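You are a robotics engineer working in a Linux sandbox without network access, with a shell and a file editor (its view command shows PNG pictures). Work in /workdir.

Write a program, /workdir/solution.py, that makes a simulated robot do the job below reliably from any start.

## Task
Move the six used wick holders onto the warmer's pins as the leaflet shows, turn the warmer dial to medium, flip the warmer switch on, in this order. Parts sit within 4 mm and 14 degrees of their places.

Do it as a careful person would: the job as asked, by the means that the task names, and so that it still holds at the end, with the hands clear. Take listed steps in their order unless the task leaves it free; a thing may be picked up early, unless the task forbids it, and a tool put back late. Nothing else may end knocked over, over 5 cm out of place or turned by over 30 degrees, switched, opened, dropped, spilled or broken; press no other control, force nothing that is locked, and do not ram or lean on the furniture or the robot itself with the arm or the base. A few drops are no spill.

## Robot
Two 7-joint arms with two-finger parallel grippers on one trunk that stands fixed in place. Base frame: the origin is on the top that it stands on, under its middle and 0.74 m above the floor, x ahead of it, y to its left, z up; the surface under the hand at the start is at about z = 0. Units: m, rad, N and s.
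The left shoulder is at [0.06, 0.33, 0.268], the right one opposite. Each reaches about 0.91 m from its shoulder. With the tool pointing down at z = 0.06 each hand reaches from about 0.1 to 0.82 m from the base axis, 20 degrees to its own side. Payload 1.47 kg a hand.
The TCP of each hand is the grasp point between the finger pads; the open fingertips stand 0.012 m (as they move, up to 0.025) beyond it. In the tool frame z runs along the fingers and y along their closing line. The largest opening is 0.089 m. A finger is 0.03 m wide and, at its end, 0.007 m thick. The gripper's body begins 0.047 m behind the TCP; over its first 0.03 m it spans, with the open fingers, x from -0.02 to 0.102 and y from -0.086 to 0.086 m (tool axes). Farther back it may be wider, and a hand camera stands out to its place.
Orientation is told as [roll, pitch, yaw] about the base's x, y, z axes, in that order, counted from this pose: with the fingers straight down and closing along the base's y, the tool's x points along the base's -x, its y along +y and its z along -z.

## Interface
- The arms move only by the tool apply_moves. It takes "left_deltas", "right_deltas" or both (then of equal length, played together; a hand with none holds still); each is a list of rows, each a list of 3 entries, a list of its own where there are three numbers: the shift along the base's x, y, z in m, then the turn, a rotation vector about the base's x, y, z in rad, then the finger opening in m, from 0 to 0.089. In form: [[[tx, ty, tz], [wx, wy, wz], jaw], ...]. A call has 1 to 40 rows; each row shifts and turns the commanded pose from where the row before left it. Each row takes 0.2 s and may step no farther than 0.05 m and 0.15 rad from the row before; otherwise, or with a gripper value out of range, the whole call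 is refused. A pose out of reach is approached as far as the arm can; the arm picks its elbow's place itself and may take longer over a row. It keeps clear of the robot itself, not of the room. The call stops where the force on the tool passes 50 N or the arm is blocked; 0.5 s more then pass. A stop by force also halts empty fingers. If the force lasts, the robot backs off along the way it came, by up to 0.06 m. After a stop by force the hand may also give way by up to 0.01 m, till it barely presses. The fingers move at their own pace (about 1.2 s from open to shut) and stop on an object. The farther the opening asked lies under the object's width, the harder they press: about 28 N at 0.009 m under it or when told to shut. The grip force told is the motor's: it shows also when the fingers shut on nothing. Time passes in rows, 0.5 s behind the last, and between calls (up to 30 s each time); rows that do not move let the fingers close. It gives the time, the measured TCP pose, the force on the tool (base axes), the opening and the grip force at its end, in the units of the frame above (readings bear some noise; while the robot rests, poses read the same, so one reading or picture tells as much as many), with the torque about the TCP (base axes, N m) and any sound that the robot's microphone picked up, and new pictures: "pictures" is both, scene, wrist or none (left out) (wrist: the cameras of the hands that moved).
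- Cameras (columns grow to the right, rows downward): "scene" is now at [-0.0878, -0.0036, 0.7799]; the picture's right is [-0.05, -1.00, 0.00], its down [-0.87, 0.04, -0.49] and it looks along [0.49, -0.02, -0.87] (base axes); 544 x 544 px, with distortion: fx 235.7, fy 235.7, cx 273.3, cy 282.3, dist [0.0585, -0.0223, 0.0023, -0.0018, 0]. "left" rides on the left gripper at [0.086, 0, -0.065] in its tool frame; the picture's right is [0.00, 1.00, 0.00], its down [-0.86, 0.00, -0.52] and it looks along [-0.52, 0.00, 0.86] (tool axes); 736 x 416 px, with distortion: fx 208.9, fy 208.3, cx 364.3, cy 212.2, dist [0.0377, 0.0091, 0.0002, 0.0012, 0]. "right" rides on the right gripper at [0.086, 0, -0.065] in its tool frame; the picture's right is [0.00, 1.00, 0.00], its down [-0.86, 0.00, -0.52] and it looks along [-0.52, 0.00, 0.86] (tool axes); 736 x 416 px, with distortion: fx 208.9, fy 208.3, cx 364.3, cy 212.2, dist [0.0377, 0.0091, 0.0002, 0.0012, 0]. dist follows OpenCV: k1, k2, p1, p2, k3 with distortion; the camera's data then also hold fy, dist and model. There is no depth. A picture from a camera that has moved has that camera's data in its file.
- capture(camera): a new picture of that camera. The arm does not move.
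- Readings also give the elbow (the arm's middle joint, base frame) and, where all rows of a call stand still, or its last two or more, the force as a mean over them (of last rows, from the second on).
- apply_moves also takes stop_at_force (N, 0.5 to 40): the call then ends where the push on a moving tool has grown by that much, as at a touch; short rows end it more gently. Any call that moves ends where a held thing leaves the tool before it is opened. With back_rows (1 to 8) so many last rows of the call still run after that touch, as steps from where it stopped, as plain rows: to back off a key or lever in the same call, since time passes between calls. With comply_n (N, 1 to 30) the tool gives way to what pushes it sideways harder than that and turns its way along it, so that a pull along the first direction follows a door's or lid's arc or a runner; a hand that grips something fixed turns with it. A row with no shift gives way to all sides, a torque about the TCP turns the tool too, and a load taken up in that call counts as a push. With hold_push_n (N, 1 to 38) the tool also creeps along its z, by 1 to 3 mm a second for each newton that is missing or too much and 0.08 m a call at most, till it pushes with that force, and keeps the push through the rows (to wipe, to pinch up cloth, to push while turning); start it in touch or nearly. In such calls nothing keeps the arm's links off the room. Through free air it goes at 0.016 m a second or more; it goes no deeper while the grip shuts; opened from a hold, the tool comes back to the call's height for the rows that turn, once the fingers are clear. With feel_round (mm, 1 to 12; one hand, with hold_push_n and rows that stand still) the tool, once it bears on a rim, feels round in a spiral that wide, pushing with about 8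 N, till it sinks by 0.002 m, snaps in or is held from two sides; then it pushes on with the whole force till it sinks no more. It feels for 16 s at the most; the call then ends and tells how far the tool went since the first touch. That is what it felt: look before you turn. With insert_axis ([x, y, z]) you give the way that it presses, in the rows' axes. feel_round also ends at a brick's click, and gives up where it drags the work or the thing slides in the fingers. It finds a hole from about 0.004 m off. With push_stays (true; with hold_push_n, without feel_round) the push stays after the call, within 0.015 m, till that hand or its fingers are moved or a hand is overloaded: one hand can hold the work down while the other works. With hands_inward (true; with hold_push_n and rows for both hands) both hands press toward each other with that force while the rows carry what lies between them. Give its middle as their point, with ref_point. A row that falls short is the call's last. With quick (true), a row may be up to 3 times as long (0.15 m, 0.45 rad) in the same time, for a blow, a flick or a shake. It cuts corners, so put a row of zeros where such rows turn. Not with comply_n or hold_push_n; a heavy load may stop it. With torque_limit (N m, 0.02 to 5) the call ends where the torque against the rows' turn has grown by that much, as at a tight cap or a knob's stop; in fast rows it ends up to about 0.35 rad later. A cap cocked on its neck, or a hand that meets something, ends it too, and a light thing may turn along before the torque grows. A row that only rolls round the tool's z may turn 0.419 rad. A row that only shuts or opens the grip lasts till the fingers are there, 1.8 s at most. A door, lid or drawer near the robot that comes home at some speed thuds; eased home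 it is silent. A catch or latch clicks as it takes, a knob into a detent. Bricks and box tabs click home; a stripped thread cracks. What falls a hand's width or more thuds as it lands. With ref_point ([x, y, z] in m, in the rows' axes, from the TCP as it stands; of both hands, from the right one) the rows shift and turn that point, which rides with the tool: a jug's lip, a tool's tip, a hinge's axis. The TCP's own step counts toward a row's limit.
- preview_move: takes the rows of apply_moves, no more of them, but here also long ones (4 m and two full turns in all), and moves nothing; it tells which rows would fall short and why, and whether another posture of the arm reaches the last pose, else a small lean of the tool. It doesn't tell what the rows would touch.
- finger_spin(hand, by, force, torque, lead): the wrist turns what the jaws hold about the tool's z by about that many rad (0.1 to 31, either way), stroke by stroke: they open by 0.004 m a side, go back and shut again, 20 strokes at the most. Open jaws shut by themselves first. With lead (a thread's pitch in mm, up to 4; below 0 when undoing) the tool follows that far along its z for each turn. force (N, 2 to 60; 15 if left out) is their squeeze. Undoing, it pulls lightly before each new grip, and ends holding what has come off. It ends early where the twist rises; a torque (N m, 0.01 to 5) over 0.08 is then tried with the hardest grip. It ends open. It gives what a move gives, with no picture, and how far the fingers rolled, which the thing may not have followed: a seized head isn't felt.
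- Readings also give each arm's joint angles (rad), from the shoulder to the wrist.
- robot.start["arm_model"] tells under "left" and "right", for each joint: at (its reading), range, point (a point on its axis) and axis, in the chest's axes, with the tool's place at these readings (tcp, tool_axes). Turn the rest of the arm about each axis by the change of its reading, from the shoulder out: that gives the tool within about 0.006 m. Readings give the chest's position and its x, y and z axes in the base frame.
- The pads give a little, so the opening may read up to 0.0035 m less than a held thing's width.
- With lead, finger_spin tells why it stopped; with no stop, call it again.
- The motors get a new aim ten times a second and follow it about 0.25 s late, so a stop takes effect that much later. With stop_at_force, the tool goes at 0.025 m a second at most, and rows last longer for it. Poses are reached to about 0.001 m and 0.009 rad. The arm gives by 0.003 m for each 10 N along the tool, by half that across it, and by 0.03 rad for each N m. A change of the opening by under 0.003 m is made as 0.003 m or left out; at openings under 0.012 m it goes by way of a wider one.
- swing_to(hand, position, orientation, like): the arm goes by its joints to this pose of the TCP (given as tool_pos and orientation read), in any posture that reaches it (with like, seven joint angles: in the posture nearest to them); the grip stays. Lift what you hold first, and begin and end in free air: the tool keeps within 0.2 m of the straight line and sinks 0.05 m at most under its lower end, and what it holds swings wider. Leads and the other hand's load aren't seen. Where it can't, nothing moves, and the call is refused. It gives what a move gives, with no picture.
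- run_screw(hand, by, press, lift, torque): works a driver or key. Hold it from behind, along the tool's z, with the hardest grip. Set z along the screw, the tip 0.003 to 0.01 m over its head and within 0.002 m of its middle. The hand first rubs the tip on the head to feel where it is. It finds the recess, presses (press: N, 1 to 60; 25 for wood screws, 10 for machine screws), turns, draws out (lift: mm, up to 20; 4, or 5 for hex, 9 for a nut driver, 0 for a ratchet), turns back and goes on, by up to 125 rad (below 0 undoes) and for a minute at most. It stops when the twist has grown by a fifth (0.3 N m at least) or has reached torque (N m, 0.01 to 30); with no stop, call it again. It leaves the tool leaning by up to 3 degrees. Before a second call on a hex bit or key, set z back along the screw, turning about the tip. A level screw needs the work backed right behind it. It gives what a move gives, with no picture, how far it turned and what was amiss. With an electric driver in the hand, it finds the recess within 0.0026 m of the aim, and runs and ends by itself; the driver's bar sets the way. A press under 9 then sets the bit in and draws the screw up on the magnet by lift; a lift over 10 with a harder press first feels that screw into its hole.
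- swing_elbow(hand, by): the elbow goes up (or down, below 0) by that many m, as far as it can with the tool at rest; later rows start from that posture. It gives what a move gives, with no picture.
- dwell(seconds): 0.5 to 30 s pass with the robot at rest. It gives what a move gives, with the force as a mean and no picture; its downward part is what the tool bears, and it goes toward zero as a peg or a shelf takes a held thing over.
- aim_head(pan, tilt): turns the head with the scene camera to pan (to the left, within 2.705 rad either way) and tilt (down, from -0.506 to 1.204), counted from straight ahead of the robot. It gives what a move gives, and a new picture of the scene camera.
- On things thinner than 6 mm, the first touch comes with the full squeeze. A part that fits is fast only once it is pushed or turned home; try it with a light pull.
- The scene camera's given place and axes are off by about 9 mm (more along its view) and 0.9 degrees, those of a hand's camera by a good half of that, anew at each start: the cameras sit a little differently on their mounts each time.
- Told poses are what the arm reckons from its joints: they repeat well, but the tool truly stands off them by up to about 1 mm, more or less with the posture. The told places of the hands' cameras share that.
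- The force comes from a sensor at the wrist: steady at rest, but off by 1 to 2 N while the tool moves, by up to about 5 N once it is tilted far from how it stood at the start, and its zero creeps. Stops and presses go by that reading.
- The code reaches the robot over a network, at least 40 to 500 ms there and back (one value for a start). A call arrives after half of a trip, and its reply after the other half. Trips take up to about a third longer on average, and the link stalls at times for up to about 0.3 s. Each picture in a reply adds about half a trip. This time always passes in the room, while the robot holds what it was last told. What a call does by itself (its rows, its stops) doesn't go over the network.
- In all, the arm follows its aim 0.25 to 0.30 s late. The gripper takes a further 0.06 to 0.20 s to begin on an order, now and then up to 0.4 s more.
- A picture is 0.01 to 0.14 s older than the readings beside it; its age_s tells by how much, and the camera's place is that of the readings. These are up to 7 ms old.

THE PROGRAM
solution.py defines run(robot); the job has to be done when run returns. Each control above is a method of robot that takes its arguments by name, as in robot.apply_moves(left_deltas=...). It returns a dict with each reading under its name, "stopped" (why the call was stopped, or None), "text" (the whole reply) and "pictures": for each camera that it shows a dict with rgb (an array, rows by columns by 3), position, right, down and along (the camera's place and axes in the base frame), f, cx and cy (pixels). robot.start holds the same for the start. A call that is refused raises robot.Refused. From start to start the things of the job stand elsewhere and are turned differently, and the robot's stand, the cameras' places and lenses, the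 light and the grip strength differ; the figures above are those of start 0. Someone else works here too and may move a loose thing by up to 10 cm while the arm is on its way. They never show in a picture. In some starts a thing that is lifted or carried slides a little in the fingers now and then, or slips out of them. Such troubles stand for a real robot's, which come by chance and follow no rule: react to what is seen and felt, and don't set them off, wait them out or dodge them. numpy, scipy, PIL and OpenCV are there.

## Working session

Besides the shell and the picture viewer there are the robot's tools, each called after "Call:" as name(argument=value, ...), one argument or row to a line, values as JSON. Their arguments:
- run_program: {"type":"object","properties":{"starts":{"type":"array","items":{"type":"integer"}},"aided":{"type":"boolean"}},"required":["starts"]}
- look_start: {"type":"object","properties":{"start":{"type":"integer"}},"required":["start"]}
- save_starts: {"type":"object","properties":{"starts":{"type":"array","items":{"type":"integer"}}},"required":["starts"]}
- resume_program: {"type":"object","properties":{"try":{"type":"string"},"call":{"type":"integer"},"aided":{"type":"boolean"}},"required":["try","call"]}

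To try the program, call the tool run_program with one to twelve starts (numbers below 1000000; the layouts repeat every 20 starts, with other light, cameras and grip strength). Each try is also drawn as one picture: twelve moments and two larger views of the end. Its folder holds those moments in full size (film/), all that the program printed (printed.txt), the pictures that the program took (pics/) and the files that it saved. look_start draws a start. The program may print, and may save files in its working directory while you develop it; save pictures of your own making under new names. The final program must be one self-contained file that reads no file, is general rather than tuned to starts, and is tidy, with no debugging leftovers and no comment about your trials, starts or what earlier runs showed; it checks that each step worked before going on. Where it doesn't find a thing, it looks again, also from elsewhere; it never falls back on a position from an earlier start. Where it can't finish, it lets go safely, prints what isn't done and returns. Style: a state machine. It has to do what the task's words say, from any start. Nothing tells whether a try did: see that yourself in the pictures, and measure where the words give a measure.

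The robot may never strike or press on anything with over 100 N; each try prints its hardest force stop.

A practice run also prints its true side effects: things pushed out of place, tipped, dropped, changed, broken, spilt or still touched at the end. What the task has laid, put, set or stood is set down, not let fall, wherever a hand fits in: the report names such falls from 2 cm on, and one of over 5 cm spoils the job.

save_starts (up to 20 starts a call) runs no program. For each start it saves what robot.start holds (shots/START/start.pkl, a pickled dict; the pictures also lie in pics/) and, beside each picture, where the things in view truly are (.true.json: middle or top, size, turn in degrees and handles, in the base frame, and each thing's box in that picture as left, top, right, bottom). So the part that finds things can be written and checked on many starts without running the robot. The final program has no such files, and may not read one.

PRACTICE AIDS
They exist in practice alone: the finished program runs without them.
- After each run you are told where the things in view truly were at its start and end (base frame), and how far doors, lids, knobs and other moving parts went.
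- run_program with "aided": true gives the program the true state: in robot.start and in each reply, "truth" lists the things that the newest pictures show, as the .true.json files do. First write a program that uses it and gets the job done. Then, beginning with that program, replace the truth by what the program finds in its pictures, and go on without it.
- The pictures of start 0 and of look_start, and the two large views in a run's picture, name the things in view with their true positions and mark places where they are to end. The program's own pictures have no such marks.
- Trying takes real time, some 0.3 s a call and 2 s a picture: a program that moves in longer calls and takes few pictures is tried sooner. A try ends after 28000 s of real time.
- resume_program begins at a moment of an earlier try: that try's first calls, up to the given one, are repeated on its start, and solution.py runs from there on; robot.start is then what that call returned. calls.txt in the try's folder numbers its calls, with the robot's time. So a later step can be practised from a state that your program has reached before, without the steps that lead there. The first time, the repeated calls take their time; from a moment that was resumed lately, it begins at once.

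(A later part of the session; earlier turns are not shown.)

View /workdir/runs/010_start15/film.png

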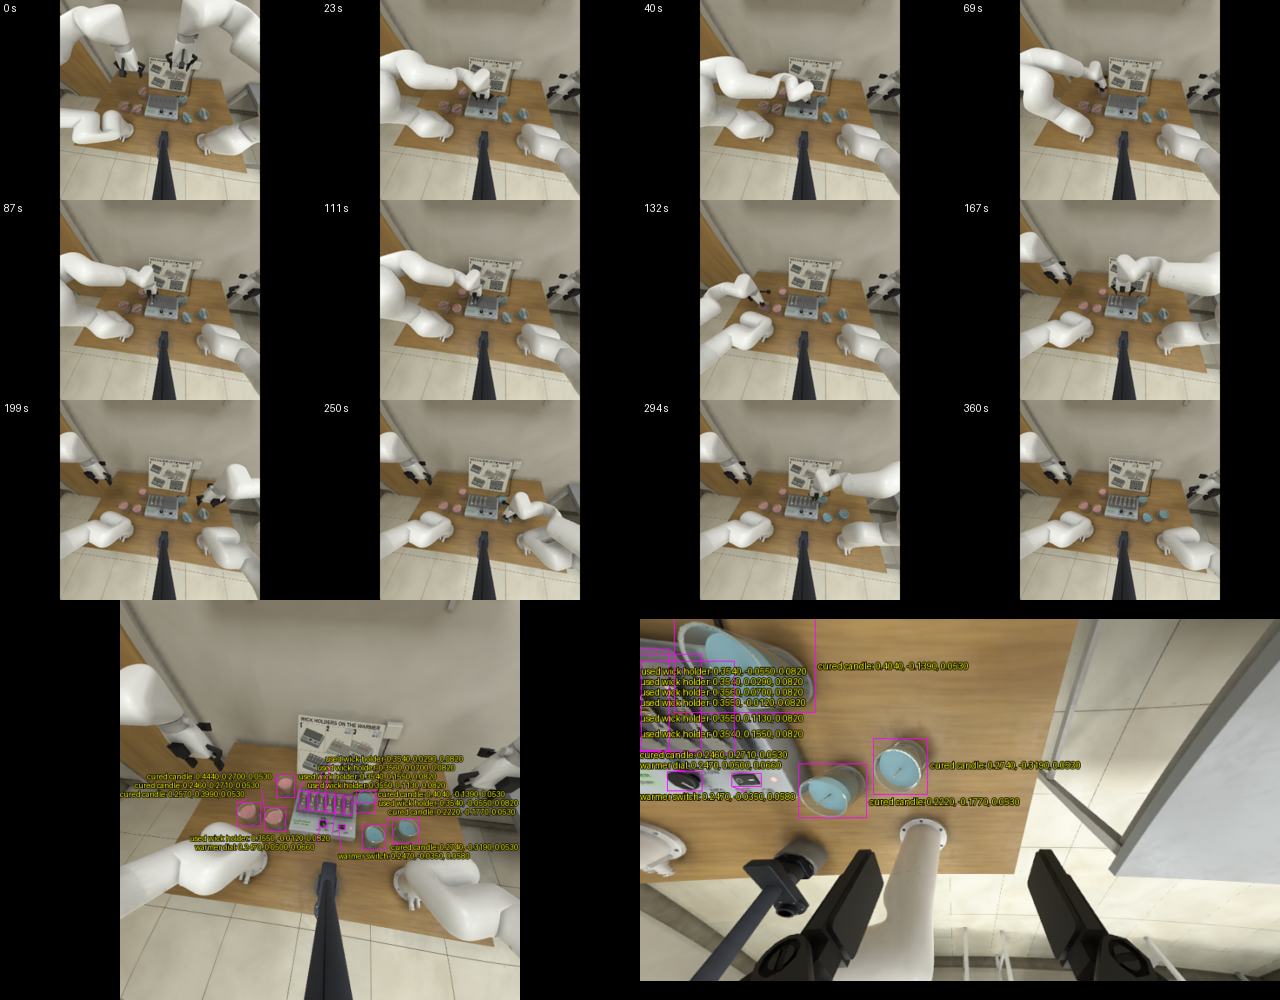

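```bash
cd /workdir && sed -n 1,85p runs/010_start15/trace.txt | cut -c1-220; tail -32 runs/010_start15/trace.txt | cut -c1-220
```

```text
spread_hands pin None
  move right [ 0.4  -0.25  0.32] -3.14 {} -> [ 0.3994 -0.2511  0.319 ] [-3.14  0.   -0.  ] gap 0.0890 F [0.  0.1 0. ] None t=5.5
  move left [0.4  0.25 0.32] 3.14 {} -> [0.3994 0.2506 0.3209] [3.14 0.   0.  ] gap 0.0890 F [0.  0.4 0. ] None t=11.1
  move right [ 0.3  -0.42  0.32] -3.14 {} -> [ 0.3001 -0.4198  0.3198] [-3.14 -0.    0.  ] gap 0.0890 F [-0.2  0.3  0. ] None t=14.0
find_warmer pin 0
  move left [0.4  0.18 0.32] 3.14 {} -> [0.3995 0.1795 0.3196] [ 3.14  0.   -0.  ] gap 0.0890 F [-0.1 -0.3 -0.3] None t=15.5
measure_warmer pin 0
  move left [0.322 0.048 0.248] 3.14 {} -> [0.3226 0.0478 0.2477] [ 3.14  0.   -0.  ] gap 0.0890 F [-0.1  0.1 -0.1] None t=19.5
  move left [0.312 0.048 0.17 ] [3.14 0.   0.  ] {} -> [0.3123 0.0488 0.1705] [ 3.14 -0.01  0.  ] gap 0.0890 F [0.6 0.6 0. ] None t=21.2
  move left [0.3586 0.0756 0.16  ] [1.57 0.3  0.  ] {} -> [0.3586 0.0751 0.1602] [ 1.57  0.3  -0.  ] gap 0.0890 F [ 0.3  0.2 -0.2] None t=27.1
  move left [0.3608 0.0478 0.15  ] [0.3 0.  0. ] {} -> [0.3608 0.0477 0.1497] [ 0.3 -0.   0. ] gap 0.0890 F [0.2 0.4 0. ] None t=32.7
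  move left [0.3307 0.0528 0.17  ] [ 2.4   0.2  -0.35] {} -> [0.3308 0.0532 0.1705] [ 2.4   0.2  -0.35] gap 0.0890 F [0.1 1.  0.1] None t=39.7
  move left [0.3305 0.0534 0.25  ] None {'pace': 0.04} -> [0.3302 0.0528 0.2504] [ 2.4   0.2  -0.35] gap 0.0890 F [0.  0.7 0.6] None t=43.2
survey pin 0
  move left [0.4    0.3498 0.27  ] 3.14 {} -> [0.4    0.3507 0.2699] [ 3.14 -0.    0.  ] gap 0.0890 F [ 0.2  0.2 -0.1] None t=46.5
  move left [0.25   0.3498 0.27  ] 3.14 {} -> [0.2503 0.3495 0.2701] [ 3.15  0.   -0.  ] gap 0.0890 F [ 0.1  0.4 -0.4] None t=50.0
  fit n=1 pic 6 [0.2466 0.2707 0.0923] yaw -42.5 step [ 0.2 -0.   0.3 -0.3  0.3 -8.5] score 0.85
  fit n=1 pic 6 [0.4439 0.2697 0.0918] yaw -19.6 step [ -0.6   0.2  -0.2  -0.3   0.6 -27.7] score 0.91
  fit n=1 pic 6 [0.2576 0.399  0.092 ] yaw -49.5 step [ 1.  -0.1  0.  -0.2  0.2  8.3] score 0.77
  fit n=1 pic 6 [0.3926 0.2137 0.0919] yaw -0.1 step [ 2.1 -0.  -0.1  0.7 -0.  32.6] score 0.46
  fit n=1 pic 6 [0.3493 0.2124 0.0919] yaw 6.6 step [ 0.8  0.  -0.1  0.4 -0.4 11. ] score 0.31
approach pin 0
  move left [0.4439 0.2697 0.1973] [2.8 0.  0. ] {} -> [0.4442 0.2696 0.1969] [ 2.8 -0.  -0. ] gap 0.0339 F [ 0.  -0.1 -0.4] None t=56.1
  fit n=1 pic 7 [0.4444 0.2699 0.0931] yaw -19.5 step [0.3 0.3 1.3 0.3 0.2 1.8] score 0.89
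  fit n=1 pic 7 [0.4444 0.2699 0.0933] yaw -19.5 step [ 0.1 -0.   0.2  0.3 -0.8 -0.7] score 0.90
  move left [0.4444 0.2699 0.1486] [2.8 0.  0. ] {} -> [0.4443 0.2705 0.1488] [2.8 0.  0. ] gap 0.0339 F [0.4 0.  0.2] None t=59.5
  fit n=2 pic 8 [0.4447 0.2698 0.0933] yaw -19.5 step [ 0.4  0.   0.2  0.3  1.  -0.2] score 0.90
  fit n=1 pic 8 [0.445  0.2697 0.0935] yaw -19.5 step [ 0.3  0.   0.2 -0.4 -0.9  0.1] score 0.92
pinch pin 0
  move left [0.4447 0.2698 0.1338] [2.8 0.  0. ] {} -> [0.4445 0.2701 0.1337] [ 2.8  0.  -0. ] gap 0.0339 F [ 0.1  0.1 -0.1] None t=62.8
  move left [0.4447 0.2698 0.1088] [2.8 0.  0. ] {'pace': 0.005, 'touch': 4} -> [0.4448 0.2689 0.1082] [ 2.8 -0.  -0. ] gap 0.0339 F [ 0.2  0.1 -0.3] None t=64.9
  fit n=1 pic 9 [0.4446 0.2698 0.093 ] yaw -19.7 step [-0.2  0.  -0.4  0.  -2.5 -3.4] score 0.91
  move left None None {'jaw': 0.006, 'rest': 3} -> [0.4448 0.269  0.1084] [ 2.8 -0.  -0. ] gap 0.0163 F [ 0.1  0.1 -0.3] None t=69.2
  move left [0.4448 0.269  0.146 ] None {'pace': 0.012} -> [0.4442 0.2688 0.1463] [ 2.8 -0.  -0. ] gap 0.0163 F [ 0.   0.1 -0.4] None t=71.1
carry_over pin 0
  move left [0.3557 0.1548 0.146 ] 3.14 {'pace': 0.03} -> [0.3559 0.1554 0.1456] [ 3.14 -0.    0.  ] gap 0.0163 F [ 0.3  0.1 -0.2] None t=73.1
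thread pin 0
  move left [0.3557 0.1548 0.1241] [3.14 0.   0.  ] {'pace': 0.01} -> [0.356  0.1544 0.1242] [3.14 0.   0.  ] gap 0.0163 F [-0.1  0.2  0. ] None t=74.7
  fit n=1 pic 10 [0.3568 0.1546 0.1061] yaw -0.2 step [  1.2   0.1  -2.7   5.  -15.2  -4.6] score 0.88
  move left [0.3548 0.1549 0.1269] [ 3.15 -0.01  0.01] {'pace': 0.01} -> [0.3547 0.1555 0.127 ] [ 3.15 -0.01  0.  ] gap 0.0163 F [0.5 0.  0. ] None t=77.9
  move left [0.3548 0.1549 0.1029] [ 3.15 -0.01  0.01] {'pace': 0.002, 'touch': 3} -> [0.3544 0.1548 0.1064] [ 3.15 -0.01  0.  ] gap 0.0163 F [-0.1  0.3  0.7] stopped in row 13 (left hand): the force on the tool changed 
  grip [  0.8   0.1  -2.7   5.  -15.2  -4.6]
release pin 0
  move left None None {'jaw': 0.028, 'rest': 3} -> [0.3546 0.1548 0.1063] [ 3.15 -0.01  0.  ] gap 0.0285 F [0.3 0.2 0.1] None t=83.9
  move left [0.3546 0.1548 0.146 ] None {'pace': 0.012} -> [0.3548 0.1551 0.146 ] [ 3.15 -0.01  0.  ] gap 0.0285 F [ 0.1  0.1 -0.1] None t=85.7
  fit n=1 pic 11 [0.3548 0.1548 0.087 ] yaw 0.1 step [-0.4 -0.1  0.5 -7.   0.4  2.7] score 0.98
approach pin 1
  move left [0.2466 0.2707 0.1978] [2.4 0.  0. ] {} -> [0.2469 0.2713 0.198 ] [2.4  0.   0.01] gap 0.0346 F [ 0.4  0.  -0.5] None t=90.0
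  fit n=1 pic 12 [0.2473 0.2702 0.0936] yaw -42.6 step [ 0.8  0.1  1.3  0.3  1.8 -2.1] score 0.85
  fit n=1 pic 12 [0.2473 0.2702 0.0937] yaw -42.6 step [0.1 0.  0.2 0.5 0.6 0.2] score 0.85
  move left [0.2473 0.2702 0.1491] [2.4 0.  0. ] {} -> [0.2471 0.27   0.1493] [ 2.4 -0.   0. ] gap 0.0346 F [ 0.   0.5 -0.3] None t=93.4
  fit n=2 pic 13 [0.2473 0.2701 0.0938] yaw -42.6 step [ 0.1 -0.   0.2 -0.2  1.4  0.5] score 0.82
  fit n=1 pic 13 [0.2474 0.2701 0.0939] yaw -42.5 step [ 0.1 -0.   0.1  0.  -0.6  0.5] score 0.79
pinch pin 1
  move left [0.2473 0.2701 0.1343] [2.4 0.  0. ] {} -> [0.2479 0.2701 0.1342] [ 2.4  0.  -0. ] gap 0.0346 F [ 0.4  0.3 -0.3] None t=97.0
  move left [0.2473 0.2701 0.1093] [2.4 0.  0. ] {'pace': 0.005, 'touch': 4} -> [0.2474 0.2701 0.1088] [ 2.4  0.  -0. ] gap 0.0346 F [0.3 0.1 0. ] None t=99.0
  fit n=1 pic 14 [0.2468 0.2707 0.093 ] yaw -42.7 step [-0.8  0.1 -0.8 -0.1 -3.8 -1.9] score 0.88
  move left None None {'jaw': 0.006, 'rest': 3} -> [0.2475 0.27   0.1089] [ 2.39  0.   -0.  ] gap 0.0166 F [0.4 0.1 0. ] None t=103.3
  move left [0.2475 0.27   0.146 ] None {'pace': 0.012} -> [0.2468 0.2699 0.1462] [ 2.39  0.   -0.  ] gap 0.0166 F [ 0.2  0.2 -0.3] None t=105.1
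carry_over pin 1
  move left [0.3562 0.1128 0.146 ] 3.14 {'pace': 0.03} -> [0.357  0.1128 0.1461] [ 3.15 -0.    0.01] gap 0.0163 F [ 0.8  0.  -0.3] None t=107.5
thread pin 1
  move left [0.3562 0.1128 0.1246] [3.14 0.   0.  ] {'pace': 0.01} -> [0.3556 0.1136 0.1243] [ 3.14  0.   -0.  ] gap 0.0163 F [0.5 0.4 0.1] None t=109.2
  fit n=1 pic 15 [0.3549 0.1136 0.1092] yaw 0.2 step [ 0.2  0.   0.5 -0.5 -0.6  1.3] score 0.85
  move left [0.3559 0.1129 0.1241] [3.14 0.   0.  ] {'pace': 0.01} -> [0.3559 0.1123 0.1247] [ 3.14  0.   -0.  ] gap 0.0163 F [0.4 0.1 0. ] None t=112.4
  move left [0.3559 0.1129 0.1001] [3.14 0.   0.  ] {'pace': 0.002, 'touch': 3} -> [0.3562 0.1124 0.1033] [ 3.14  0.   -0.  ] gap 0.0163 F [0.4 0.4 0.1] stopped in row 13 (left hand): the force on the tool changed by as 
  grip [-0.9  0.   0.  -0.5 -0.6  1.3]
release pin 1
  move left None None {'jaw': 0.028, 'rest': 3} -> [0.3562 0.1124 0.1033] [ 3.14  0.   -0.  ] gap 0.0285 F [ 0.3  0.3 -0.3] None t=118.0
  move left [0.3562 0.1124 0.146 ] None {'pace': 0.012} -> [0.3557 0.1128 0.1467] [ 3.14 -0.    0.  ] gap 0.0285 F [0.5 0.  0. ] None t=119.8
  fit n=1 pic 16 [0.3556 0.1126 0.0869] yaw -0.4 step [ 0.4 -0.3  0.3 -2.6  1.5 -5.9] score 0.96
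approach pin 2
  move left [0.2576 0.399  0.1975] [2.28 0.   0.  ] {} -> [0.2572 0.3989 0.1972] [2.28 0.01 0.  ] gap 0.0346 F [0.  0.  0.3] None t=124.6
  fit n=1 pic 17 [0.2578 0.3986 0.0931] yaw -49.5 step [ 0.5 -0.   1.   0.5  1.   0.2] score 0.89
  fit n=1 pic 17 [0.2579 0.3986 0.0932] yaw -49.5 step [ 0.   0.   0.1  0.7  0.3 -0.4] score 0.89
  move left [0.2578 0.3986 0.1486] [2.28 0.   0.  ] {} -> [0.2577 0.399  0.1489] [2.27 0.   0.  ] gap 0.0346 F [-0.1  0.1 -0.4] None t=128.1
  fit n=2 pic 18 [0.2577 0.3986 0.0932] yaw -49.5 step [-0.1 -0.1  0.2  0.1 -0.1  0.5] score 0.86
  fit n=1 pic 18 [0.2575 0.3986 0.0931] yaw -49.5 step [-0.1 -0.1 -0.1 -0.3  1.5 -0.6] score 0.84
pinch pin 2
  move left [0.2577 0.3986 0.1337] [2.28 0.   0.  ] {} -> [0.2582 0.399  0.133 ] [ 2.27 -0.   -0.  ] gap 0.0346 F [ 0.3  0.1 -0.2] None t=131.5
  move left [0.2577 0.3986 0.1087] [2.28 0.   0.  ] {'pace': 0.005, 'touch': 4} -> [0.2581 0.3987 0.1084] [ 2.28 -0.   -0.  ] gap 0.0346 F [ 0.5  0.1 -0.2] None t=133.5
  fit n=1 pic 19 [0.2577 0.3988 0.0926] yaw -49.4 step [-0.2  0.2 -0.6  0.2 -0.5  1.8] score 0.85
  move left None None {'jaw': 0.006, 'rest': 3} -> [0.258  0.3984 0.1085] [2.28 0.   0.  ] gap 0.0163 F [ 0.4  0.  -0.2] None t=137.9
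  move left [0.258  0.3984 0.146 ] None {'pace': 0.012} -> [0.2578 0.398  0.1466] [2.28 0.   0.  ] gap 0.0163 F [ 0.5  0.2 -0.4] None t=139.8
carry_over pin 2
release pin 5
  move right None None {'jaw': 0.028, 'rest': 3} -> [ 0.3543 -0.0552  0.1054] [-3.14 -0.    0.  ] gap 0.0285 F [-0.1 -0.1 -0.2] None t=304.3
  move right [ 0.3543 -0.0552  0.146 ] None {'pace': 0.012} -> [ 0.3542 -0.0552  0.1465] [-3.14 -0.    0.  ] gap 0.0285 F [ 0.  -0.1 -0.7] None t=306.2
  fit n=1 pic 42 [ 0.3549 -0.0551  0.0868] yaw 0.3 step [-0.3 -0.1  0.6  1.8 -5.3  2.3] score 1.01
inspect pin None
  move right [0.3151 0.0498 0.198 ] -3.14 {} -> [0.3147 0.0499 0.1979] [-3.14 -0.    0.01] gap 0.0890 F [ 0.   0.1 -0.1] None t=309.9
  fit n=1 pic 43 [0.3538 0.1547 0.086 ] yaw 0.1 step [-0.9 -0.3  0.   4.4 -9.7 -0.9] score 1.00
  fit n=1 pic 43 [0.3549 0.1126 0.0859] yaw -0.2 step [ 0.1 -0.4 -0.1  1.8 -1.5 -6.5] score 1.11
  fit n=1 pic 43 [0.3558 0.0703 0.0857] yaw -0.2 step [ 0.8 -0.7 -0.3  0.9 -0.1 -6.3] score 1.10
  fit n=1 pic 43 [0.3543 0.0293 0.0859] yaw -0.3 step [-0.7  0.3 -0.1 -2.1 -1.2 -7.9] score 1.11
  fit n=1 pic 43 [ 0.3552 -0.0123  0.086 ] yaw -0.4 step [ -0.    0.7  -0.   -2.8  -2.8 -10.4] score 1.11
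  fit n=1 pic 43 [ 0.3544 -0.055   0.0859] yaw 0.6 step [-0.9 -0.  -0.1 -8.3 -0.7  7.2] score 1.05
turn_dial pin None
  move right [0.2472 0.0096 0.152 ] -3.14 {} -> [0.2472 0.0097 0.1516] [-3.14 -0.   -0.  ] gap 0.0890 F [-0.3  0.   0.1] None t=314.3
  move right [0.2471 0.0496 0.146 ] -0.33 {} -> [0.2474 0.0494 0.1451] [-0.33  0.    0.  ] gap 0.0461 F [-0.2  0.  -0.3] None t=321.2
  move right [0.2471 0.0496 0.085 ] None {'pace': 0.005, 'touch': 5} -> [0.2478 0.0495 0.0854] [-0.33  0.    0.  ] gap 0.0461 F [-0.5  0.  -0.2] None t=324.9
  move right None None {'jaw': 0.022, 'rest': 3} -> [0.2479 0.0496 0.0857] [-0.33  0.    0.  ] gap 0.0336 F [-0.3 -0.7  2.3] None t=327.4
  move right [0.2471 0.0496 0.085 ] -2.81 {'rest': 2} -> [0.2465 0.0496 0.0855] [-2.81 -0.   -0.  ] gap 0.0336 F [-3.9 -0.7  0.4] None t=332.4
  move right None None {'jaw': 0.046, 'rest': 3} -> [0.2472 0.0497 0.0855] [-2.81 -0.    0.  ] gap 0.0464 F [0.  0.1 0.1] None t=334.6
turn_dial pin None
  move right [0.2472 0.0497 0.146 ] None {'pace': 0.02} -> [0.2477 0.0498 0.1466] [-2.81 -0.   -0.  ] gap 0.0464 F [-0.4  0.2 -0.4] None t=336.5
  move right [0.2472 0.0196 0.152 ] -3.14 {} -> [0.2469 0.0191 0.1512] [-3.14  0.    0.  ] gap 0.0890 F [-0.2 -0.1 -0.1] None t=338.8
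flip_switch pin None
  move right [ 0.2473 -0.0444  0.146 ] -3.14 {} -> [ 0.247  -0.0448  0.1465] [-3.14  0.    0.  ] gap 0.0000 F [-0.2 -0.1 -0.2] None t=342.4
  move right None None {'jaw': 0.0, 'rest': 3} -> [ 0.247  -0.0447  0.1465] [-3.14 -0.    0.  ] gap 0.0000 F [-0.5 -0.1 -0.4] None t=344.3
  move right [ 0.2473 -0.0444  0.097 ] None {'pace': 0.02} -> [ 0.2475 -0.0442  0.0969] [-3.14 -0.    0.  ] gap 0.0000 F [-0.2  0.  -0.1] None t=345.9
  move right [ 0.2473 -0.0444  0.08  ] None {'pace': 0.001, 'touch': 8} -> [ 0.2476 -0.0438  0.0846] [-3.14 -0.    0.  ] gap 0.0000 F [-0.6 -0.7  1.3] stopped in row 17 (right hand): the force on the tool changed by as m
  ['heard: click']
  move right [ 0.2476 -0.0438  0.146 ] None {'pace': 0.02} -> [ 0.247  -0.0442  0.1461] [-3.14  0.    0.  ] gap 0.0000 F [-0.2 -0.1 -0.2] None t=352.1
  move right [0.2472 0.0096 0.152 ] -3.14 {} -> [0.2478 0.0098 0.1515] [-3.14 -0.    0.  ] gap 0.0557 F [-0.2 -0.4 -0.5] None t=353.6
  move right [0.2477 0.0096 0.24  ] None {'pace': 0.04} -> [0.2477 0.009  0.2401] [-3.15 -0.    0.  ] gap 0.0890 F [-0.2 -0.2 -0.5] None t=356.9
  move right [ 0.3  -0.42  0.32] -3.14 {} -> [ 0.3    -0.4202  0.3199] [-3.14  0.   -0.  ] gap 0.0890 F [-0.4  0.2 -0.7] None t=360.2
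```

```bash
cd /workdir && wc -l solution.py src/*.py && ls runs | tail -3
```

```text
  819 solution.py
  148 src/a_head.py
  127 src/b_warmer.py
  113 src/c_holder.py
   29 src/d_panel.py
   82 src/e_arm.py
  275 src/f_job.py
 1593 total
009_start13
009_start14
010_start15
```

Call:
run_program(
  starts=[16,17,18,19,33,34,41,42,47,50],
)

```text
start 16: the program ran to its end; ended at 287 s after 168 calls; force stops 0; side effects: none; picture: runs/011_start16/film.png
truly, at the start (base frame, m): used wick holder middle [0.248, 0.16, 0.088], turned 10.0 degrees; used wick holder middle [0.444, 0.105, 0.088], turned -2.0 degrees; used wick holder middle [0.441, 0.222, 0.088], turned 16.0 degrees; used wick holder middle [0.231, -0.333, 0.088], turned -12.0 degrees; used wick holder middle [0.394, -0.317, 0.088], turned -41.0 degrees; used wick holder middle [0.388, -0.459, 0.088], turned -9.0 degrees; warmer dial middle [0.247, -0.1, 0.066], turned to 0.0 degrees (shut 0.0, open 210.0); warmer switch middle [0.247, -0.185, 0.058], turned to -0.0 degrees (shut 0.0, open 24.0); cured candle middle [0.444, 0.105, 0.053], turned -99.0 degrees; cured candle middle [0.248, 0.16, 0.053], turned -68.0 degrees; cured candle middle [0.441, 0.222, 0.053], turned -50.0 degrees; leaflet middle [0.639, -0.043, 0.133], turned -88.0 degrees; cured candle middle [0.394, -0.317, 0.053], turned -126.0 degrees; cured candle middle [0.231, -0.333, 0.053], turned -116.0 degrees; cured candle middle [0.388, -0.459, 0.053], turned -121.0 degrees
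truly, at the end (base frame, m): used wick holder middle [0.354, -0.037, 0.082], turned 0.0 degrees; used wick holder middle [0.354, 0.005, 0.082], turned 0.0 degrees; used wick holder middle [0.355, -0.079, 0.082], turned 0.0 degrees; used wick holder middle [0.355, -0.163, 0.082], turned 0.0 degrees; used wick holder middle [0.355, -0.121, 0.082], turned 0.0 degrees; used wick holder middle [0.354, -0.205, 0.082], turned 0.0 degrees; warmer dial middle [0.247, -0.1, 0.066], turned to 140.6 degrees (shut 0.0, open 210.0); warmer switch middle [0.247, -0.185, 0.058], turned to 24.0 degrees (shut 0.0, open 24.0); cured candle middle [0.388, -0.459, 0.053], turned -121.0 degrees; cured candle middle [0.231, -0.333, 0.053], turned -116.0 degrees; cured candle middle [0.394, -0.317, 0.053], turned -126.0 degrees; cured candle middle [0.441, 0.222, 0.053], turned -50.0 degrees; cured candle middle [0.248, 0.16, 0.053], turned -68.0 degrees; cured candle middle [0.444, 0.105, 0.053], turned -99.0 degrees
truly, parts that move: warmer dial turns from 0 (shut) to 210 (open) degrees: 0 at the start, 0 to 140.6 on the way, 140.6 at the end; warmer switch turns from 0 (shut) to 24 (open) degrees: -0 at the start, -0 to 24 on the way, 24 at the end
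slid 2 [  0.1  -0.1  -2.1 -11.7 -25.    5.5]
slid 4 [  2.3  -0.1   0.7  -6.9 -16.7   2. ]
slid 4 [  2.3  -0.1   0.6  -9.2 -18.8   2.6]
slid 5 [  2.2  -0.1  -1.9  -4.9 -11.6   4.7]
Done: six holders on the pins, dial at medium, warmer on.
{'spread_hands': 1, 'find_warmer': 1, 'measure_warmer': 2, 'survey': 2, 'approach': 6, 'pinch': 6, 'carry_over': 6, 'thread': 8, 'release': 6, 'inspect': 1, 'turn_dial': 2, 'flip_switch': 1}

start 17: the program ran to its end; ended at 332 s after 158 calls; force stops 0; side effects: none; picture: runs/011_start17/film.png
truly, at the start (base frame, m): used wick holder middle [0.25, 0.146, 0.088], turned 11.0 degrees; used wick holder middle [0.44, 0.102, 0.088], turned 24.0 degrees; used wick holder middle [0.269, 0.284, 0.088], turned -58.0 degrees; used wick holder middle [0.276, -0.312, 0.088], turned 37.0 degrees; used wick holder middle [0.406, -0.3, 0.088], turned -23.0 degrees; used wick holder middle [0.429, -0.46, 0.088], turned -2.0 degrees; warmer dial middle [0.247, -0.1, 0.066], turned to 0.0 degrees (shut 0.0, open 210.0); warmer switch middle [0.247, -0.185, 0.058], turned to -0.0 degrees (shut 0.0, open 24.0); cured candle middle [0.44, 0.102, 0.053], turned -73.0 degrees; cured candle middle [0.25, 0.146, 0.053], turned -67.0 degrees; cured candle middle [0.269, 0.284, 0.053], turned -124.0 degrees; cured candle middle [0.406, -0.3, 0.053], turned -108.0 degrees; cured candle middle [0.276, -0.312, 0.053], turned -67.0 degrees; leaflet middle [0.639, -0.064, 0.133], turned -86.0 degrees
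truly, at the end (base frame, m): used wick holder middle [0.354, -0.037, 0.082], turned 0.0 degrees; used wick holder middle [0.355, 0.005, 0.082], turned 0.0 degrees; used wick holder middle [0.355, -0.079, 0.082], turned 0.0 degrees; used wick holder middle [0.355, -0.162, 0.082], turned -1.0 degrees; used wick holder middle [0.355, -0.121, 0.082], turned 0.0 degrees; used wick holder middle [0.354, -0.205, 0.082], turned 0.0 degrees; warmer dial middle [0.247, -0.1, 0.066], turned to 140.4 degrees (shut 0.0, open 210.0); warmer switch middle [0.247, -0.185, 0.058], turned to 24.0 degrees (shut 0.0, open 24.0); cured candle middle [0.269, 0.284, 0.053], turned -124.0 degrees; cured candle middle [0.429, -0.46, 0.053], turned -114.0 degrees; cured candle middle [0.276, -0.312, 0.053], turned -67.0 degrees; cured candle middle [0.406, -0.3, 0.053], turned -108.0 degrees; cured candle middle [0.25, 0.146, 0.053], turned -67.0 degrees; cured candle middle [0.44, 0.102, 0.053], turned -73.0 degrees
truly, parts that move: warmer dial turns from 0 (shut) to 210 (open) degrees: 0 at the start, 0 to 140.4 on the way, 140.4 at the end; warmer switch turns from 0 (shut) to 24 (open) degrees: -0 at the start, -0 to 24 on the way, 24 at the end
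slid 3 [  0.3  -0.1  -2.8 -11.3  -6.9   7.8]
slid 5 [ 0.4 -0.1 -3.6 -9.2 -5.3  5.6]
Done: six holders on the pins, dial at medium, warmer on.
{'spread_hands': 1, 'find_warmer': 1, 'measure_warmer': 2, 'survey': 2, 'approach': 6, 'pinch': 6, 'carry_over': 6, 'thread': 6, 'release': 6, 'inspect': 1, 'turn_dial': 2, 'flip_switch': 1}

start 18: the program ran to its end; ended at 282 s after 158 calls; force stops 0; side effects: none; picture: runs/011_start18/film.png
truly, at the start (base frame, m): used wick holder middle [0.197, 0.098, 0.088], turned -16.0 degrees; used wick holder middle [0.323, 0.122, 0.088], turned 35.0 degrees; used wick holder middle [0.269, 0.265, 0.088], turned 7.0 degrees; used wick holder middle [0.32, -0.305, 0.088], turned 43.0 degrees; used wick holder middle [0.44, -0.335, 0.088], turned -5.0 degrees; used wick holder middle [0.312, -0.424, 0.088], turned 24.0 degrees; warmer dial middle [0.247, -0.1, 0.066], turned to 0.0 degrees (shut 0.0, open 210.0); warmer switch middle [0.247, -0.185, 0.058], turned to -0.0 degrees (shut 0.0, open 24.0); leaflet middle [0.607, -0.005, 0.133], turned -87.0 degrees; cured candle middle [0.323, 0.122, 0.053], turned -62.0 degrees; cured candle middle [0.32, -0.305, 0.053], turned -61.0 degrees; cured candle middle [0.44, -0.335, 0.053], turned -90.0 degrees; cured candle middle [0.312, -0.424, 0.053], turned -88.0 degrees; cured candle middle [0.269, 0.265, 0.053], turned -59.0 degrees
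truly, at the end (base frame, m): used wick holder middle [0.355, 0.004, 0.082], turned 0.0 degrees; used wick holder middle [0.355, -0.037, 0.082], turned 0.0 degrees; used wick holder middle [0.354, -0.08, 0.082], turned 0.0 degrees; used wick holder middle [0.355, -0.121, 0.082], turned 0.0 degrees; used wick holder middle [0.355, -0.162, 0.082], turned 0.0 degrees; used wick holder middle [0.354, -0.205, 0.082], turned 0.0 degrees; warmer dial middle [0.247, -0.1, 0.066], turned to 140.6 degrees (shut 0.0, open 210.0); warmer switch middle [0.247, -0.185, 0.058], turned to 24.0 degrees (shut 0.0, open 24.0); cured candle middle [0.312, -0.424, 0.053], turned -88.0 degrees; cured candle middle [0.269, 0.265, 0.053], turned -59.0 degrees; cured candle middle [0.32, -0.305, 0.053], turned -61.0 degrees; cured candle middle [0.44, -0.335, 0.053], turned -90.0 degrees; cured candle middle [0.323, 0.122, 0.053], turned -62.0 degrees; cured candle middle [0.197, 0.098, 0.053], turned -94.0 degrees
truly, parts that move: warmer dial turns from 0 (shut) to 210 (open) degrees: 0 at the start, 0 to 140.6 on the way, 140.6 at the end; warmer switch turns from 0 (shut) to 24 (open) degrees: -0 at the start, -0 to 24 on the way, 24 at the end
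slid 1 [ 0.2  0.  -3.2 -0.8 -5.   0.2]
slid 4 [ 1.  -0.1 -2.4  5.7 -4.  -1.3]
Done: six holders on the pins, dial at medium, warmer on.
{'spread_hands': 1, 'find_warmer': 1, 'measure_warmer': 2, 'survey': 2, 'approach': 6, 'pinch': 6, 'carry_over': 6, 'thread': 6, 'release': 6, 'inspect': 1, 'turn_dial': 2, 'flip_switch': 1}

start 19: the program ran to its end; ended at 314 s after 168 calls; force stops 0; side effects: none; picture: runs/011_start19/film.png
truly, at the start (base frame, m): used wick holder middle [0.223, 0.093, 0.088], turned 17.0 degrees; used wick holder middle [0.406, 0.108, 0.088], turned 25.0 degrees; used wick holder middle [0.238, 0.249, 0.088], turned -43.0 degrees; used wick holder middle [0.28, -0.331, 0.088], turned 26.0 degrees; used wick holder middle [0.43, -0.301, 0.088], turned 6.0 degrees; used wick holder middle [0.268, -0.444, 0.088], turned 28.0 degrees; warmer dial middle [0.247, -0.1, 0.066], turned to 0.0 degrees (shut 0.0, open 210.0); warmer switch middle [0.247, -0.185, 0.058], turned to -0.0 degrees (shut 0.0, open 24.0); cured candle middle [0.43, -0.301, 0.053], turned -79.0 degrees; cured candle middle [0.28, -0.331, 0.053], turned -78.0 degrees; cured candle middle [0.406, 0.108, 0.053], turned -72.0 degrees; cured candle middle [0.268, -0.444, 0.053], turned -84.0 degrees; cured candle middle [0.223, 0.093, 0.053], turned -61.0 degrees; cured candle middle [0.238, 0.249, 0.053], turned -109.0 degrees; leaflet middle [0.649, -0.109, 0.133], turned -93.0 degrees
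truly, at the end (base frame, m): used wick holder middle [0.355, 0.005, 0.082], turned 0.0 degrees; used wick holder middle [0.354, -0.037, 0.082], turned 0.0 degrees; used wick holder middle [0.354, -0.079, 0.082], turned 1.0 degrees; used wick holder middle [0.354, -0.164, 0.082], turned 0.0 degrees; used wick holder middle [0.356, -0.121, 0.082], turned 0.0 degrees; used wick holder middle [0.354, -0.205, 0.082], turned 0.0 degrees; warmer dial middle [0.247, -0.1, 0.066], turned to 141.6 degrees (shut 0.0, open 210.0); warmer switch middle [0.247, -0.185, 0.058], turned to 24.0 degrees (shut 0.0, open 24.0); cured candle middle [0.268, -0.444, 0.053], turned -84.0 degrees; cured candle middle [0.238, 0.249, 0.053], turned -109.0 degrees; cured candle middle [0.28, -0.331, 0.053], turned -78.0 degrees; cured candle middle [0.43, -0.301, 0.053], turned -79.0 degrees; cured candle middle [0.406, 0.108, 0.053], turned -72.0 degrees; cured candle middle [0.223, 0.093, 0.053], turned -61.0 degrees
truly, parts that move: warmer dial turns from 0 (shut) to 210 (open) degrees: 0 at the start, 0 to 141.6 on the way, 141.6 at the end; warmer switch turns from 0 (shut) to 24 (open) degrees: -0 at the start, -0 to 24 on the way, 24 at the end
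slid 2 [ 0.000e+00 -1.000e-01 -6.200e+00 -5.000e+00 -2.242e+02 -1.660e+01]
slid 3 [ -3.6  -0.3  -0.    0.5 202.3 -15.3]
slid 3 [-1.  -0.3 -1.4  7.4 72.4 11.5]
slid 3 [ -0.6  -0.3  -5.4   9.8 -82.7  13.2]
Done: six holders on the pins, dial at medium, warmer on.
{'spread_hands': 1, 'find_warmer': 1, 'measure_warmer': 2, 'survey': 2, 'approach': 6, 'pinch': 6, 'carry_over': 6, 'thread': 8, 'release': 6, 'inspect': 1, 'turn_dial': 2, 'flip_switch': 1}

start 33: the program ran to its end; ended at 336 s after 158 calls; force stops 0; side effects: none; picture: runs/011_start33/film.png
truly, at the start (base frame, m): used wick holder middle [0.229, 0.119, 0.088], turned -25.0 degrees; used wick holder middle [0.373, 0.113, 0.088], turned -19.0 degrees; used wick holder middle [0.211, 0.254, 0.088], turned -22.0 degrees; used wick holder middle [0.246, -0.291, 0.088], turned 29.0 degrees; used wick holder middle [0.373, -0.326, 0.088], turned -22.0 degrees; used wick holder middle [0.201, -0.451, 0.088], turned 11.0 degrees; warmer dial middle [0.197, -0.1, 0.066], turned to 0.0 degrees (shut 0.0, open 210.0); warmer switch middle [0.197, -0.185, 0.058], turned to -0.0 degrees (shut 0.0, open 24.0); cured candle middle [0.373, 0.113, 0.053], turned -116.0 degrees; cured candle middle [0.373, -0.326, 0.053], turned -107.0 degrees; cured candle middle [0.246, -0.291, 0.053], turned -75.0 degrees; cured candle middle [0.229, 0.119, 0.053], turned -103.0 degrees; leaflet middle [0.598, -0.136, 0.133], turned -90.0 degrees; cured candle middle [0.201, -0.451, 0.053], turned -101.0 degrees; cured candle middle [0.211, 0.254, 0.053], turned -88.0 degrees
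truly, at the end (base frame, m): used wick holder middle [0.305, -0.037, 0.082], turned 0.0 degrees; used wick holder middle [0.305, 0.005, 0.082], turned 0.0 degrees; used wick holder middle [0.305, -0.079, 0.082], turned 0.0 degrees; used wick holder middle [0.304, -0.122, 0.082], turned -1.0 degrees; used wick holder middle [0.305, -0.162, 0.082], turned 0.0 degrees; used wick holder middle [0.305, -0.205, 0.082], turned 0.0 degrees; warmer dial middle [0.197, -0.1, 0.066], turned to 138.9 degrees (shut 0.0, open 210.0); warmer switch middle [0.197, -0.185, 0.058], turned to 24.0 degrees (shut 0.0, open 24.0); cured candle middle [0.201, -0.451, 0.053], turned -101.0 degrees; cured candle middle [0.211, 0.254, 0.053], turned -88.0 degrees; cured candle middle [0.373, -0.326, 0.053], turned -107.0 degrees; cured candle middle [0.246, -0.291, 0.053], turned -75.0 degrees; cured candle middle [0.229, 0.119, 0.053], turned -103.0 degrees; cured candle middle [0.373, 0.113, 0.053], turned -116.0 degrees
truly, parts that move: warmer dial turns from 0 (shut) to 210 (open) degrees: 0 at the start, 0 to 138.9 on the way, 138.9 at the end; warmer switch turns from 0 (shut) to 24 (open) degrees: -0 at the start, -0 to 24 on the way, 24 at the end
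slid 5 [ 2.000e-01  1.000e-01 -3.000e+00 -1.230e+01 -1.557e+02  1.000e-01]
Done: six holders on the pins, dial at medium, warmer on.
{'spread_hands': 1, 'find_warmer': 1, 'measure_warmer': 2, 'survey': 2, 'approach': 6, 'pinch': 6, 'carry_over': 6, 'thread': 6, 'release': 6, 'inspect': 1, 'turn_dial': 2, 'flip_switch': 1}

start 34: the program ran to its end; ended at 282 s after 163 calls; force stops 0; side effects: none; picture: runs/011_start34/film.png
truly, at the start (base frame, m): used wick holder middle [0.234, 0.207, 0.088], turned 9.0 degrees; used wick holder middle [0.446, 0.225, 0.088], turned 26.0 degrees; used wick holder middle [0.303, 0.352, 0.088], turned -61.0 degrees; used wick holder middle [0.234, -0.24, 0.088], turned 1.0 degrees; used wick holder middle [0.432, -0.21, 0.088], turned -14.0 degrees; used wick holder middle [0.349, -0.394, 0.088], turned 56.0 degrees; warmer dial middle [0.247, 0.0, 0.066], turned to 0.0 degrees (shut 0.0, open 210.0); warmer switch middle [0.247, -0.085, 0.058], turned to -0.0 degrees (shut 0.0, open 24.0); cured candle middle [0.432, -0.21, 0.053], turned -99.0 degrees; cured candle middle [0.446, 0.225, 0.053], turned -71.0 degrees; cured candle middle [0.303, 0.352, 0.053], turned -127.0 degrees; cured candle middle [0.234, -0.24, 0.053], turned -103.0 degrees; cured candle middle [0.234, 0.207, 0.053], turned -69.0 degrees; leaflet middle [0.64, -0.019, 0.133], turned -91.0 degrees; cured candle middle [0.349, -0.394, 0.053], turned -56.0 degrees
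truly, at the end (base frame, m): used wick holder middle [0.354, 0.105, 0.082], turned 0.0 degrees; used wick holder middle [0.354, 0.062, 0.082], turned 0.0 degrees; used wick holder middle [0.355, 0.02, 0.082], turned 1.0 degrees; used wick holder middle [0.355, -0.064, 0.082], turned 0.0 degrees; used wick holder middle [0.356, -0.021, 0.082], turned 0.0 degrees; used wick holder middle [0.354, -0.104, 0.082], turned 0.0 degrees; warmer dial middle [0.247, 0.0, 0.066], turned to 139.7 degrees (shut 0.0, open 210.0); warmer switch middle [0.247, -0.085, 0.058], turned to 24.0 degrees (shut 0.0, open 24.0); cured candle middle [0.349, -0.394, 0.053], turned -56.0 degrees; cured candle middle [0.303, 0.352, 0.053], turned -127.0 degrees; cured candle middle [0.234, -0.24, 0.053], turned -103.0 degrees; cured candle middle [0.234, 0.207, 0.053], turned -69.0 degrees; cured candle middle [0.446, 0.225, 0.053], turned -71.0 degrees; cured candle middle [0.432, -0.21, 0.053], turned -99.0 degrees
truly, parts that move: warmer dial turns from 0 (shut) to 210 (open) degrees: 0 at the start, 0 to 139.8 on the way, 139.7 at the end; warmer switch turns from 0 (shut) to 24 (open) degrees: -0 at the start, -0 to 24 on the way, 24 at the end
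slid 3 [ 0.8 -0.2 -2.9 -0.3  2.   2.5]
Done: six holders on the pins, dial at medium, warmer on.
{'spread_hands': 1, 'find_warmer': 1, 'measure_warmer': 2, 'survey': 2, 'approach': 6, 'pinch': 6, 'carry_over': 6, 'thread': 7, 'release': 6, 'inspect': 1, 'turn_dial': 2, 'flip_switch': 1}

start 41: the program ran to its end; ended at 307 s after 158 calls; force stops 0; side effects: none; picture: runs/011_start41/film.png
truly, at the start (base frame, m): used wick holder middle [0.262, 0.193, 0.088], turned -41.0 degrees; used wick holder middle [0.387, 0.227, 0.088], turned 15.0 degrees; used wick holder middle [0.335, 0.369, 0.088], turned -36.0 degrees; used wick holder middle [0.209, -0.245, 0.088], turned -13.0 degrees; used wick holder middle [0.354, -0.197, 0.088], turned 23.0 degrees; used wick holder middle [0.342, -0.39, 0.088], turned 56.0 degrees; warmer dial middle [0.247, 0.0, 0.066], turned to 0.0 degrees (shut 0.0, open 210.0); warmer switch middle [0.247, -0.085, 0.058], turned to -0.0 degrees (shut 0.0, open 24.0); cured candle middle [0.354, -0.197, 0.053], turned -62.0 degrees; leaflet middle [0.626, 0.004, 0.133], turned -88.0 degrees; cured candle middle [0.209, -0.245, 0.053], turned -117.0 degrees; cured candle middle [0.387, 0.227, 0.053], turned -82.0 degrees; cured candle middle [0.262, 0.193, 0.053], turned -119.0 degrees; cured candle middle [0.342, -0.39, 0.053], turned -56.0 degrees; cured candle middle [0.335, 0.369, 0.053], turned -102.0 degrees
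truly, at the end (base frame, m): used wick holder middle [0.354, 0.105, 0.082], turned 0.0 degrees; used wick holder middle [0.354, 0.062, 0.082], turned 0.0 degrees; used wick holder middle [0.354, 0.02, 0.082], turned 0.0 degrees; used wick holder middle [0.354, -0.063, 0.082], turned 0.0 degrees; used wick holder middle [0.355, -0.021, 0.082], turned 0.0 degrees; used wick holder middle [0.354, -0.105, 0.082], turned 0.0 degrees; warmer dial middle [0.247, 0.0, 0.066], turned to 141.1 degrees (shut 0.0, open 210.0); warmer switch middle [0.247, -0.085, 0.058], turned to 24.0 degrees (shut 0.0, open 24.0); cured candle middle [0.342, -0.39, 0.053], turned -56.0 degrees; cured candle middle [0.335, 0.369, 0.053], turned -102.0 degrees; cured candle middle [0.209, -0.245, 0.053], turned -117.0 degrees; cured candle middle [0.387, 0.227, 0.053], turned -82.0 degrees; cured candle middle [0.354, -0.197, 0.053], turned -62.0 degrees; cured candle middle [0.262, 0.193, 0.053], turned -119.0 degrees
truly, parts that move: warmer dial turns from 0 (shut) to 210 (open) degrees: 0 at the start, 0 to 141.2 on the way, 141.1 at the end; warmer switch turns from 0 (shut) to 24 (open) degrees: -0 at the start, -0 to 24 on the way, 24 at the end
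slid 1 [  0.6  -0.2  -2.3   1.6 -20.6   2.6]
Done: six holders on the pins, dial at medium, warmer on.
{'spread_hands': 1, 'find_warmer': 1, 'measure_warmer': 2, 'survey': 2, 'approach': 6, 'pinch': 6, 'carry_over': 6, 'thread': 6, 'release': 6, 'inspect': 1, 'turn_dial': 2, 'flip_switch': 1}

start 42: the program ran to its end; ended at 280 s after 160 calls; force stops 0; side effects: none; picture: runs/011_start42/film.png
truly, at the start (base frame, m): used wick holder middle [0.245, 0.091, 0.088], turned -18.0 degrees; used wick holder middle [0.46, 0.119, 0.088], turned 10.0 degrees; used wick holder middle [0.25, 0.275, 0.088], turned 0.0 degrees; used wick holder middle [0.233, -0.35, 0.088], turned 20.0 degrees; used wick holder middle [0.431, -0.299, 0.088], turned -5.0 degrees; used wick holder middle [0.458, -0.441, 0.088], turned 20.0 degrees; warmer dial middle [0.247, -0.1, 0.066], turned to 0.0 degrees (shut 0.0, open 210.0); warmer switch middle [0.247, -0.185, 0.058], turned to -0.0 degrees (shut 0.0, open 24.0); cured candle middle [0.46, 0.119, 0.053], turned -87.0 degrees; cured candle middle [0.245, 0.091, 0.053], turned -96.0 degrees; cured candle middle [0.431, -0.299, 0.053], turned -90.0 degrees; cured candle middle [0.233, -0.35, 0.053], turned -84.0 degrees; cured candle middle [0.25, 0.275, 0.053], turned -66.0 degrees; leaflet middle [0.648, -0.068, 0.133], turned -94.0 degrees; cured candle middle [0.458, -0.441, 0.053], turned -92.0 degrees
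truly, at the end (base frame, m): used wick holder middle [0.355, 0.005, 0.082], turned 0.0 degrees; used wick holder middle [0.354, -0.037, 0.082], turned 0.0 degrees; used wick holder middle [0.354, -0.079, 0.082], turned 0.0 degrees; used wick holder middle [0.355, -0.163, 0.082], turned 0.0 degrees; used wick holder middle [0.355, -0.121, 0.082], turned 0.0 degrees; used wick holder middle [0.355, -0.204, 0.082], turned 0.0 degrees; warmer dial middle [0.247, -0.1, 0.066], turned to 138.2 degrees (shut 0.0, open 210.0); warmer switch middle [0.247, -0.185, 0.058], turned to 24.0 degrees (shut 0.0, open 24.0); cured candle middle [0.25, 0.275, 0.053], turned -66.0 degrees; cured candle middle [0.458, -0.441, 0.053], turned -92.0 degrees; cured candle middle [0.233, -0.35, 0.053], turned -84.0 degrees; cured candle middle [0.431, -0.299, 0.053], turned -90.0 degrees; cured candle middle [0.245, 0.091, 0.053], turned -96.0 degrees; cured candle middle [0.46, 0.119, 0.053], turned -87.0 degrees
truly, parts that move: warmer dial turns from 0 (shut) to 210 (open) degrees: 0 at the start, 0 to 138.4 on the way, 138.2 at the end; warmer switch turns from 0 (shut) to 24 (open) degrees: -0 at the start, -0 to 24 on the way, 24 at the end
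slid 3 [ 0.4 -0.1 -3.5 -3.8 -1.5  3.5]
Done: six holders on the pins, dial at medium, warmer on.
{'spread_hands': 1, 'find_warmer': 1, 'measure_warmer': 2, 'survey': 2, 'approach': 6, 'pinch': 6, 'carry_over': 6, 'thread': 6, 'release': 6, 'inspect': 1, 'turn_dial': 2, 'flip_switch': 1}

start 47: the program ran to its end; ended at 305 s after 158 calls; force stops 0; side effects: none; picture: runs/011_start47/film.png
truly, at the start (base frame, m): used wick holder middle [0.226, 0.144, 0.088], turned -4.0 degrees; used wick holder middle [0.356, 0.143, 0.088], turned 4.0 degrees; used wick holder middle [0.432, 0.307, 0.088], turned -46.0 degrees; used wick holder middle [0.257, -0.241, 0.088], turned 31.0 degrees; used wick holder middle [0.401, -0.281, 0.088], turned -20.0 degrees; used wick holder middle [0.306, -0.42, 0.088], turned 37.0 degrees; warmer dial middle [0.247, -0.05, 0.066], turned to 0.0 degrees (shut 0.0, open 210.0); warmer switch middle [0.247, -0.135, 0.058], turned to -0.0 degrees (shut 0.0, open 24.0); cured candle middle [0.356, 0.143, 0.053], turned -93.0 degrees; cured candle middle [0.226, 0.144, 0.053], turned -82.0 degrees; cured candle middle [0.432, 0.307, 0.053], turned -112.0 degrees; cured candle middle [0.401, -0.281, 0.053], turned -105.0 degrees; cured candle middle [0.257, -0.241, 0.053], turned -73.0 degrees; leaflet middle [0.647, -0.035, 0.133], turned -89.0 degrees
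truly, at the end (base frame, m): used wick holder middle [0.355, 0.013, 0.082], turned 0.0 degrees; used wick holder middle [0.355, 0.055, 0.082], turned -1.0 degrees; used wick holder middle [0.355, -0.029, 0.082], turned 0.0 degrees; used wick holder middle [0.355, -0.071, 0.082], turned 0.0 degrees; used wick holder middle [0.355, -0.113, 0.082], turned 0.0 degrees; used wick holder middle [0.355, -0.155, 0.082], turned 0.0 degrees; warmer dial middle [0.247, -0.05, 0.066], turned to 139.7 degrees (shut 0.0, open 210.0); warmer switch middle [0.247, -0.135, 0.058], turned to 24.0 degrees (shut 0.0, open 24.0); cured candle middle [0.306, -0.42, 0.053], turned -75.0 degrees; cured candle middle [0.432, 0.307, 0.053], turned -112.0 degrees; cured candle middle [0.401, -0.281, 0.053], turned -105.0 degrees; cured candle middle [0.257, -0.241, 0.053], turned -73.0 degrees; cured candle middle [0.356, 0.143, 0.053], turned -93.0 degrees; cured candle middle [0.226, 0.144, 0.053], turned -82.0 degrees
truly, parts that move: warmer dial turns from 0 (shut) to 210 (open) degrees: 0 at the start, 0 to 139.7 on the way, 139.7 at the end; warmer switch turns from 0 (shut) to 24 (open) degrees: -0 at the start, -0 to 24 on the way, 24 at the end
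Done: six holders on the pins, dial at medium, warmer on.
{'spread_hands': 1, 'find_warmer': 1, 'measure_warmer': 2, 'survey': 2, 'approach': 6, 'pinch': 6, 'carry_over': 6, 'thread': 6, 'release': 6, 'inspect': 1, 'turn_dial': 2, 'flip_switch': 1}

start 50: the program ran to its end; ended at 299 s after 158 calls; force stops 0; side effects: none; picture: runs/011_start50/film.png
truly, at the start (base frame, m): used wick holder middle [0.228, 0.213, 0.088], turned -37.0 degrees; used wick holder middle [0.453, 0.184, 0.088], turned -1.0 degrees; used wick holder middle [0.408, 0.29, 0.088], turned -26.0 degrees; used wick holder middle [0.305, -0.254, 0.088], turned 22.0 degrees; used wick holder middle [0.438, -0.267, 0.088], turned 0.0 degrees; used wick holder middle [0.26, -0.408, 0.088], turned -13.0 degrees; warmer dial middle [0.247, -0.05, 0.066], turned to 0.0 degrees (shut 0.0, open 210.0); warmer switch middle [0.247, -0.135, 0.058], turned to -0.0 degrees (shut 0.0, open 24.0); cured candle middle [0.305, -0.254, 0.053], turned -82.0 degrees; cured candle middle [0.438, -0.267, 0.053], turned -85.0 degrees; cured candle middle [0.453, 0.184, 0.053], turned -98.0 degrees; cured candle middle [0.228, 0.213, 0.053], turned -115.0 degrees; cured candle middle [0.408, 0.29, 0.053], turned -92.0 degrees; cured candle middle [0.26, -0.408, 0.053], turned -125.0 degrees; leaflet middle [0.632, -0.063, 0.133], turned -90.0 degrees
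truly, at the end (base frame, m): used wick holder middle [0.355, 0.013, 0.082], turned 0.0 degrees; used wick holder middle [0.355, 0.054, 0.082], turned 1.0 degrees; used wick holder middle [0.354, -0.029, 0.082], turned 0.0 degrees; used wick holder middle [0.355, -0.071, 0.082], turned 0.0 degrees; used wick holder middle [0.355, -0.113, 0.082], turned 0.0 degrees; used wick holder middle [0.354, -0.155, 0.082], turned 0.0 degrees; warmer dial middle [0.247, -0.05, 0.066], turned to 139.4 degrees (shut 0.0, open 210.0); warmer switch middle [0.247, -0.135, 0.058], turned to 24.0 degrees (shut 0.0, open 24.0); cured candle middle [0.26, -0.408, 0.053], turned -125.0 degrees; cured candle middle [0.408, 0.29, 0.053], turned -92.0 degrees; cured candle middle [0.305, -0.254, 0.053], turned -82.0 degrees; cured candle middle [0.228, 0.213, 0.053], turned -115.0 degrees; cured candle middle [0.438, -0.267, 0.053], turned -85.0 degrees; cured candle middle [0.453, 0.184, 0.053], turned -98.0 degrees
truly, parts that move: warmer dial turns from 0 (shut) to 210 (open) degrees: 0 at the start, 0 to 139.4 on the way, 139.4 at the end; warmer switch turns from 0 (shut) to 24 (open) degrees: -0 at the start, -0 to 24 on the way, 24 at the end
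Done: six holders on the pins, dial at medium, warmer on.
{'spread_hands': 1, 'find_warmer': 1, 'measure_warmer': 2, 'survey': 2, 'approach': 6, 'pinch': 6, 'carry_over': 6, 'thread': 6, 'release': 6, 'inspect': 1, 'turn_dial': 2, 'flip_switch': 1}
```

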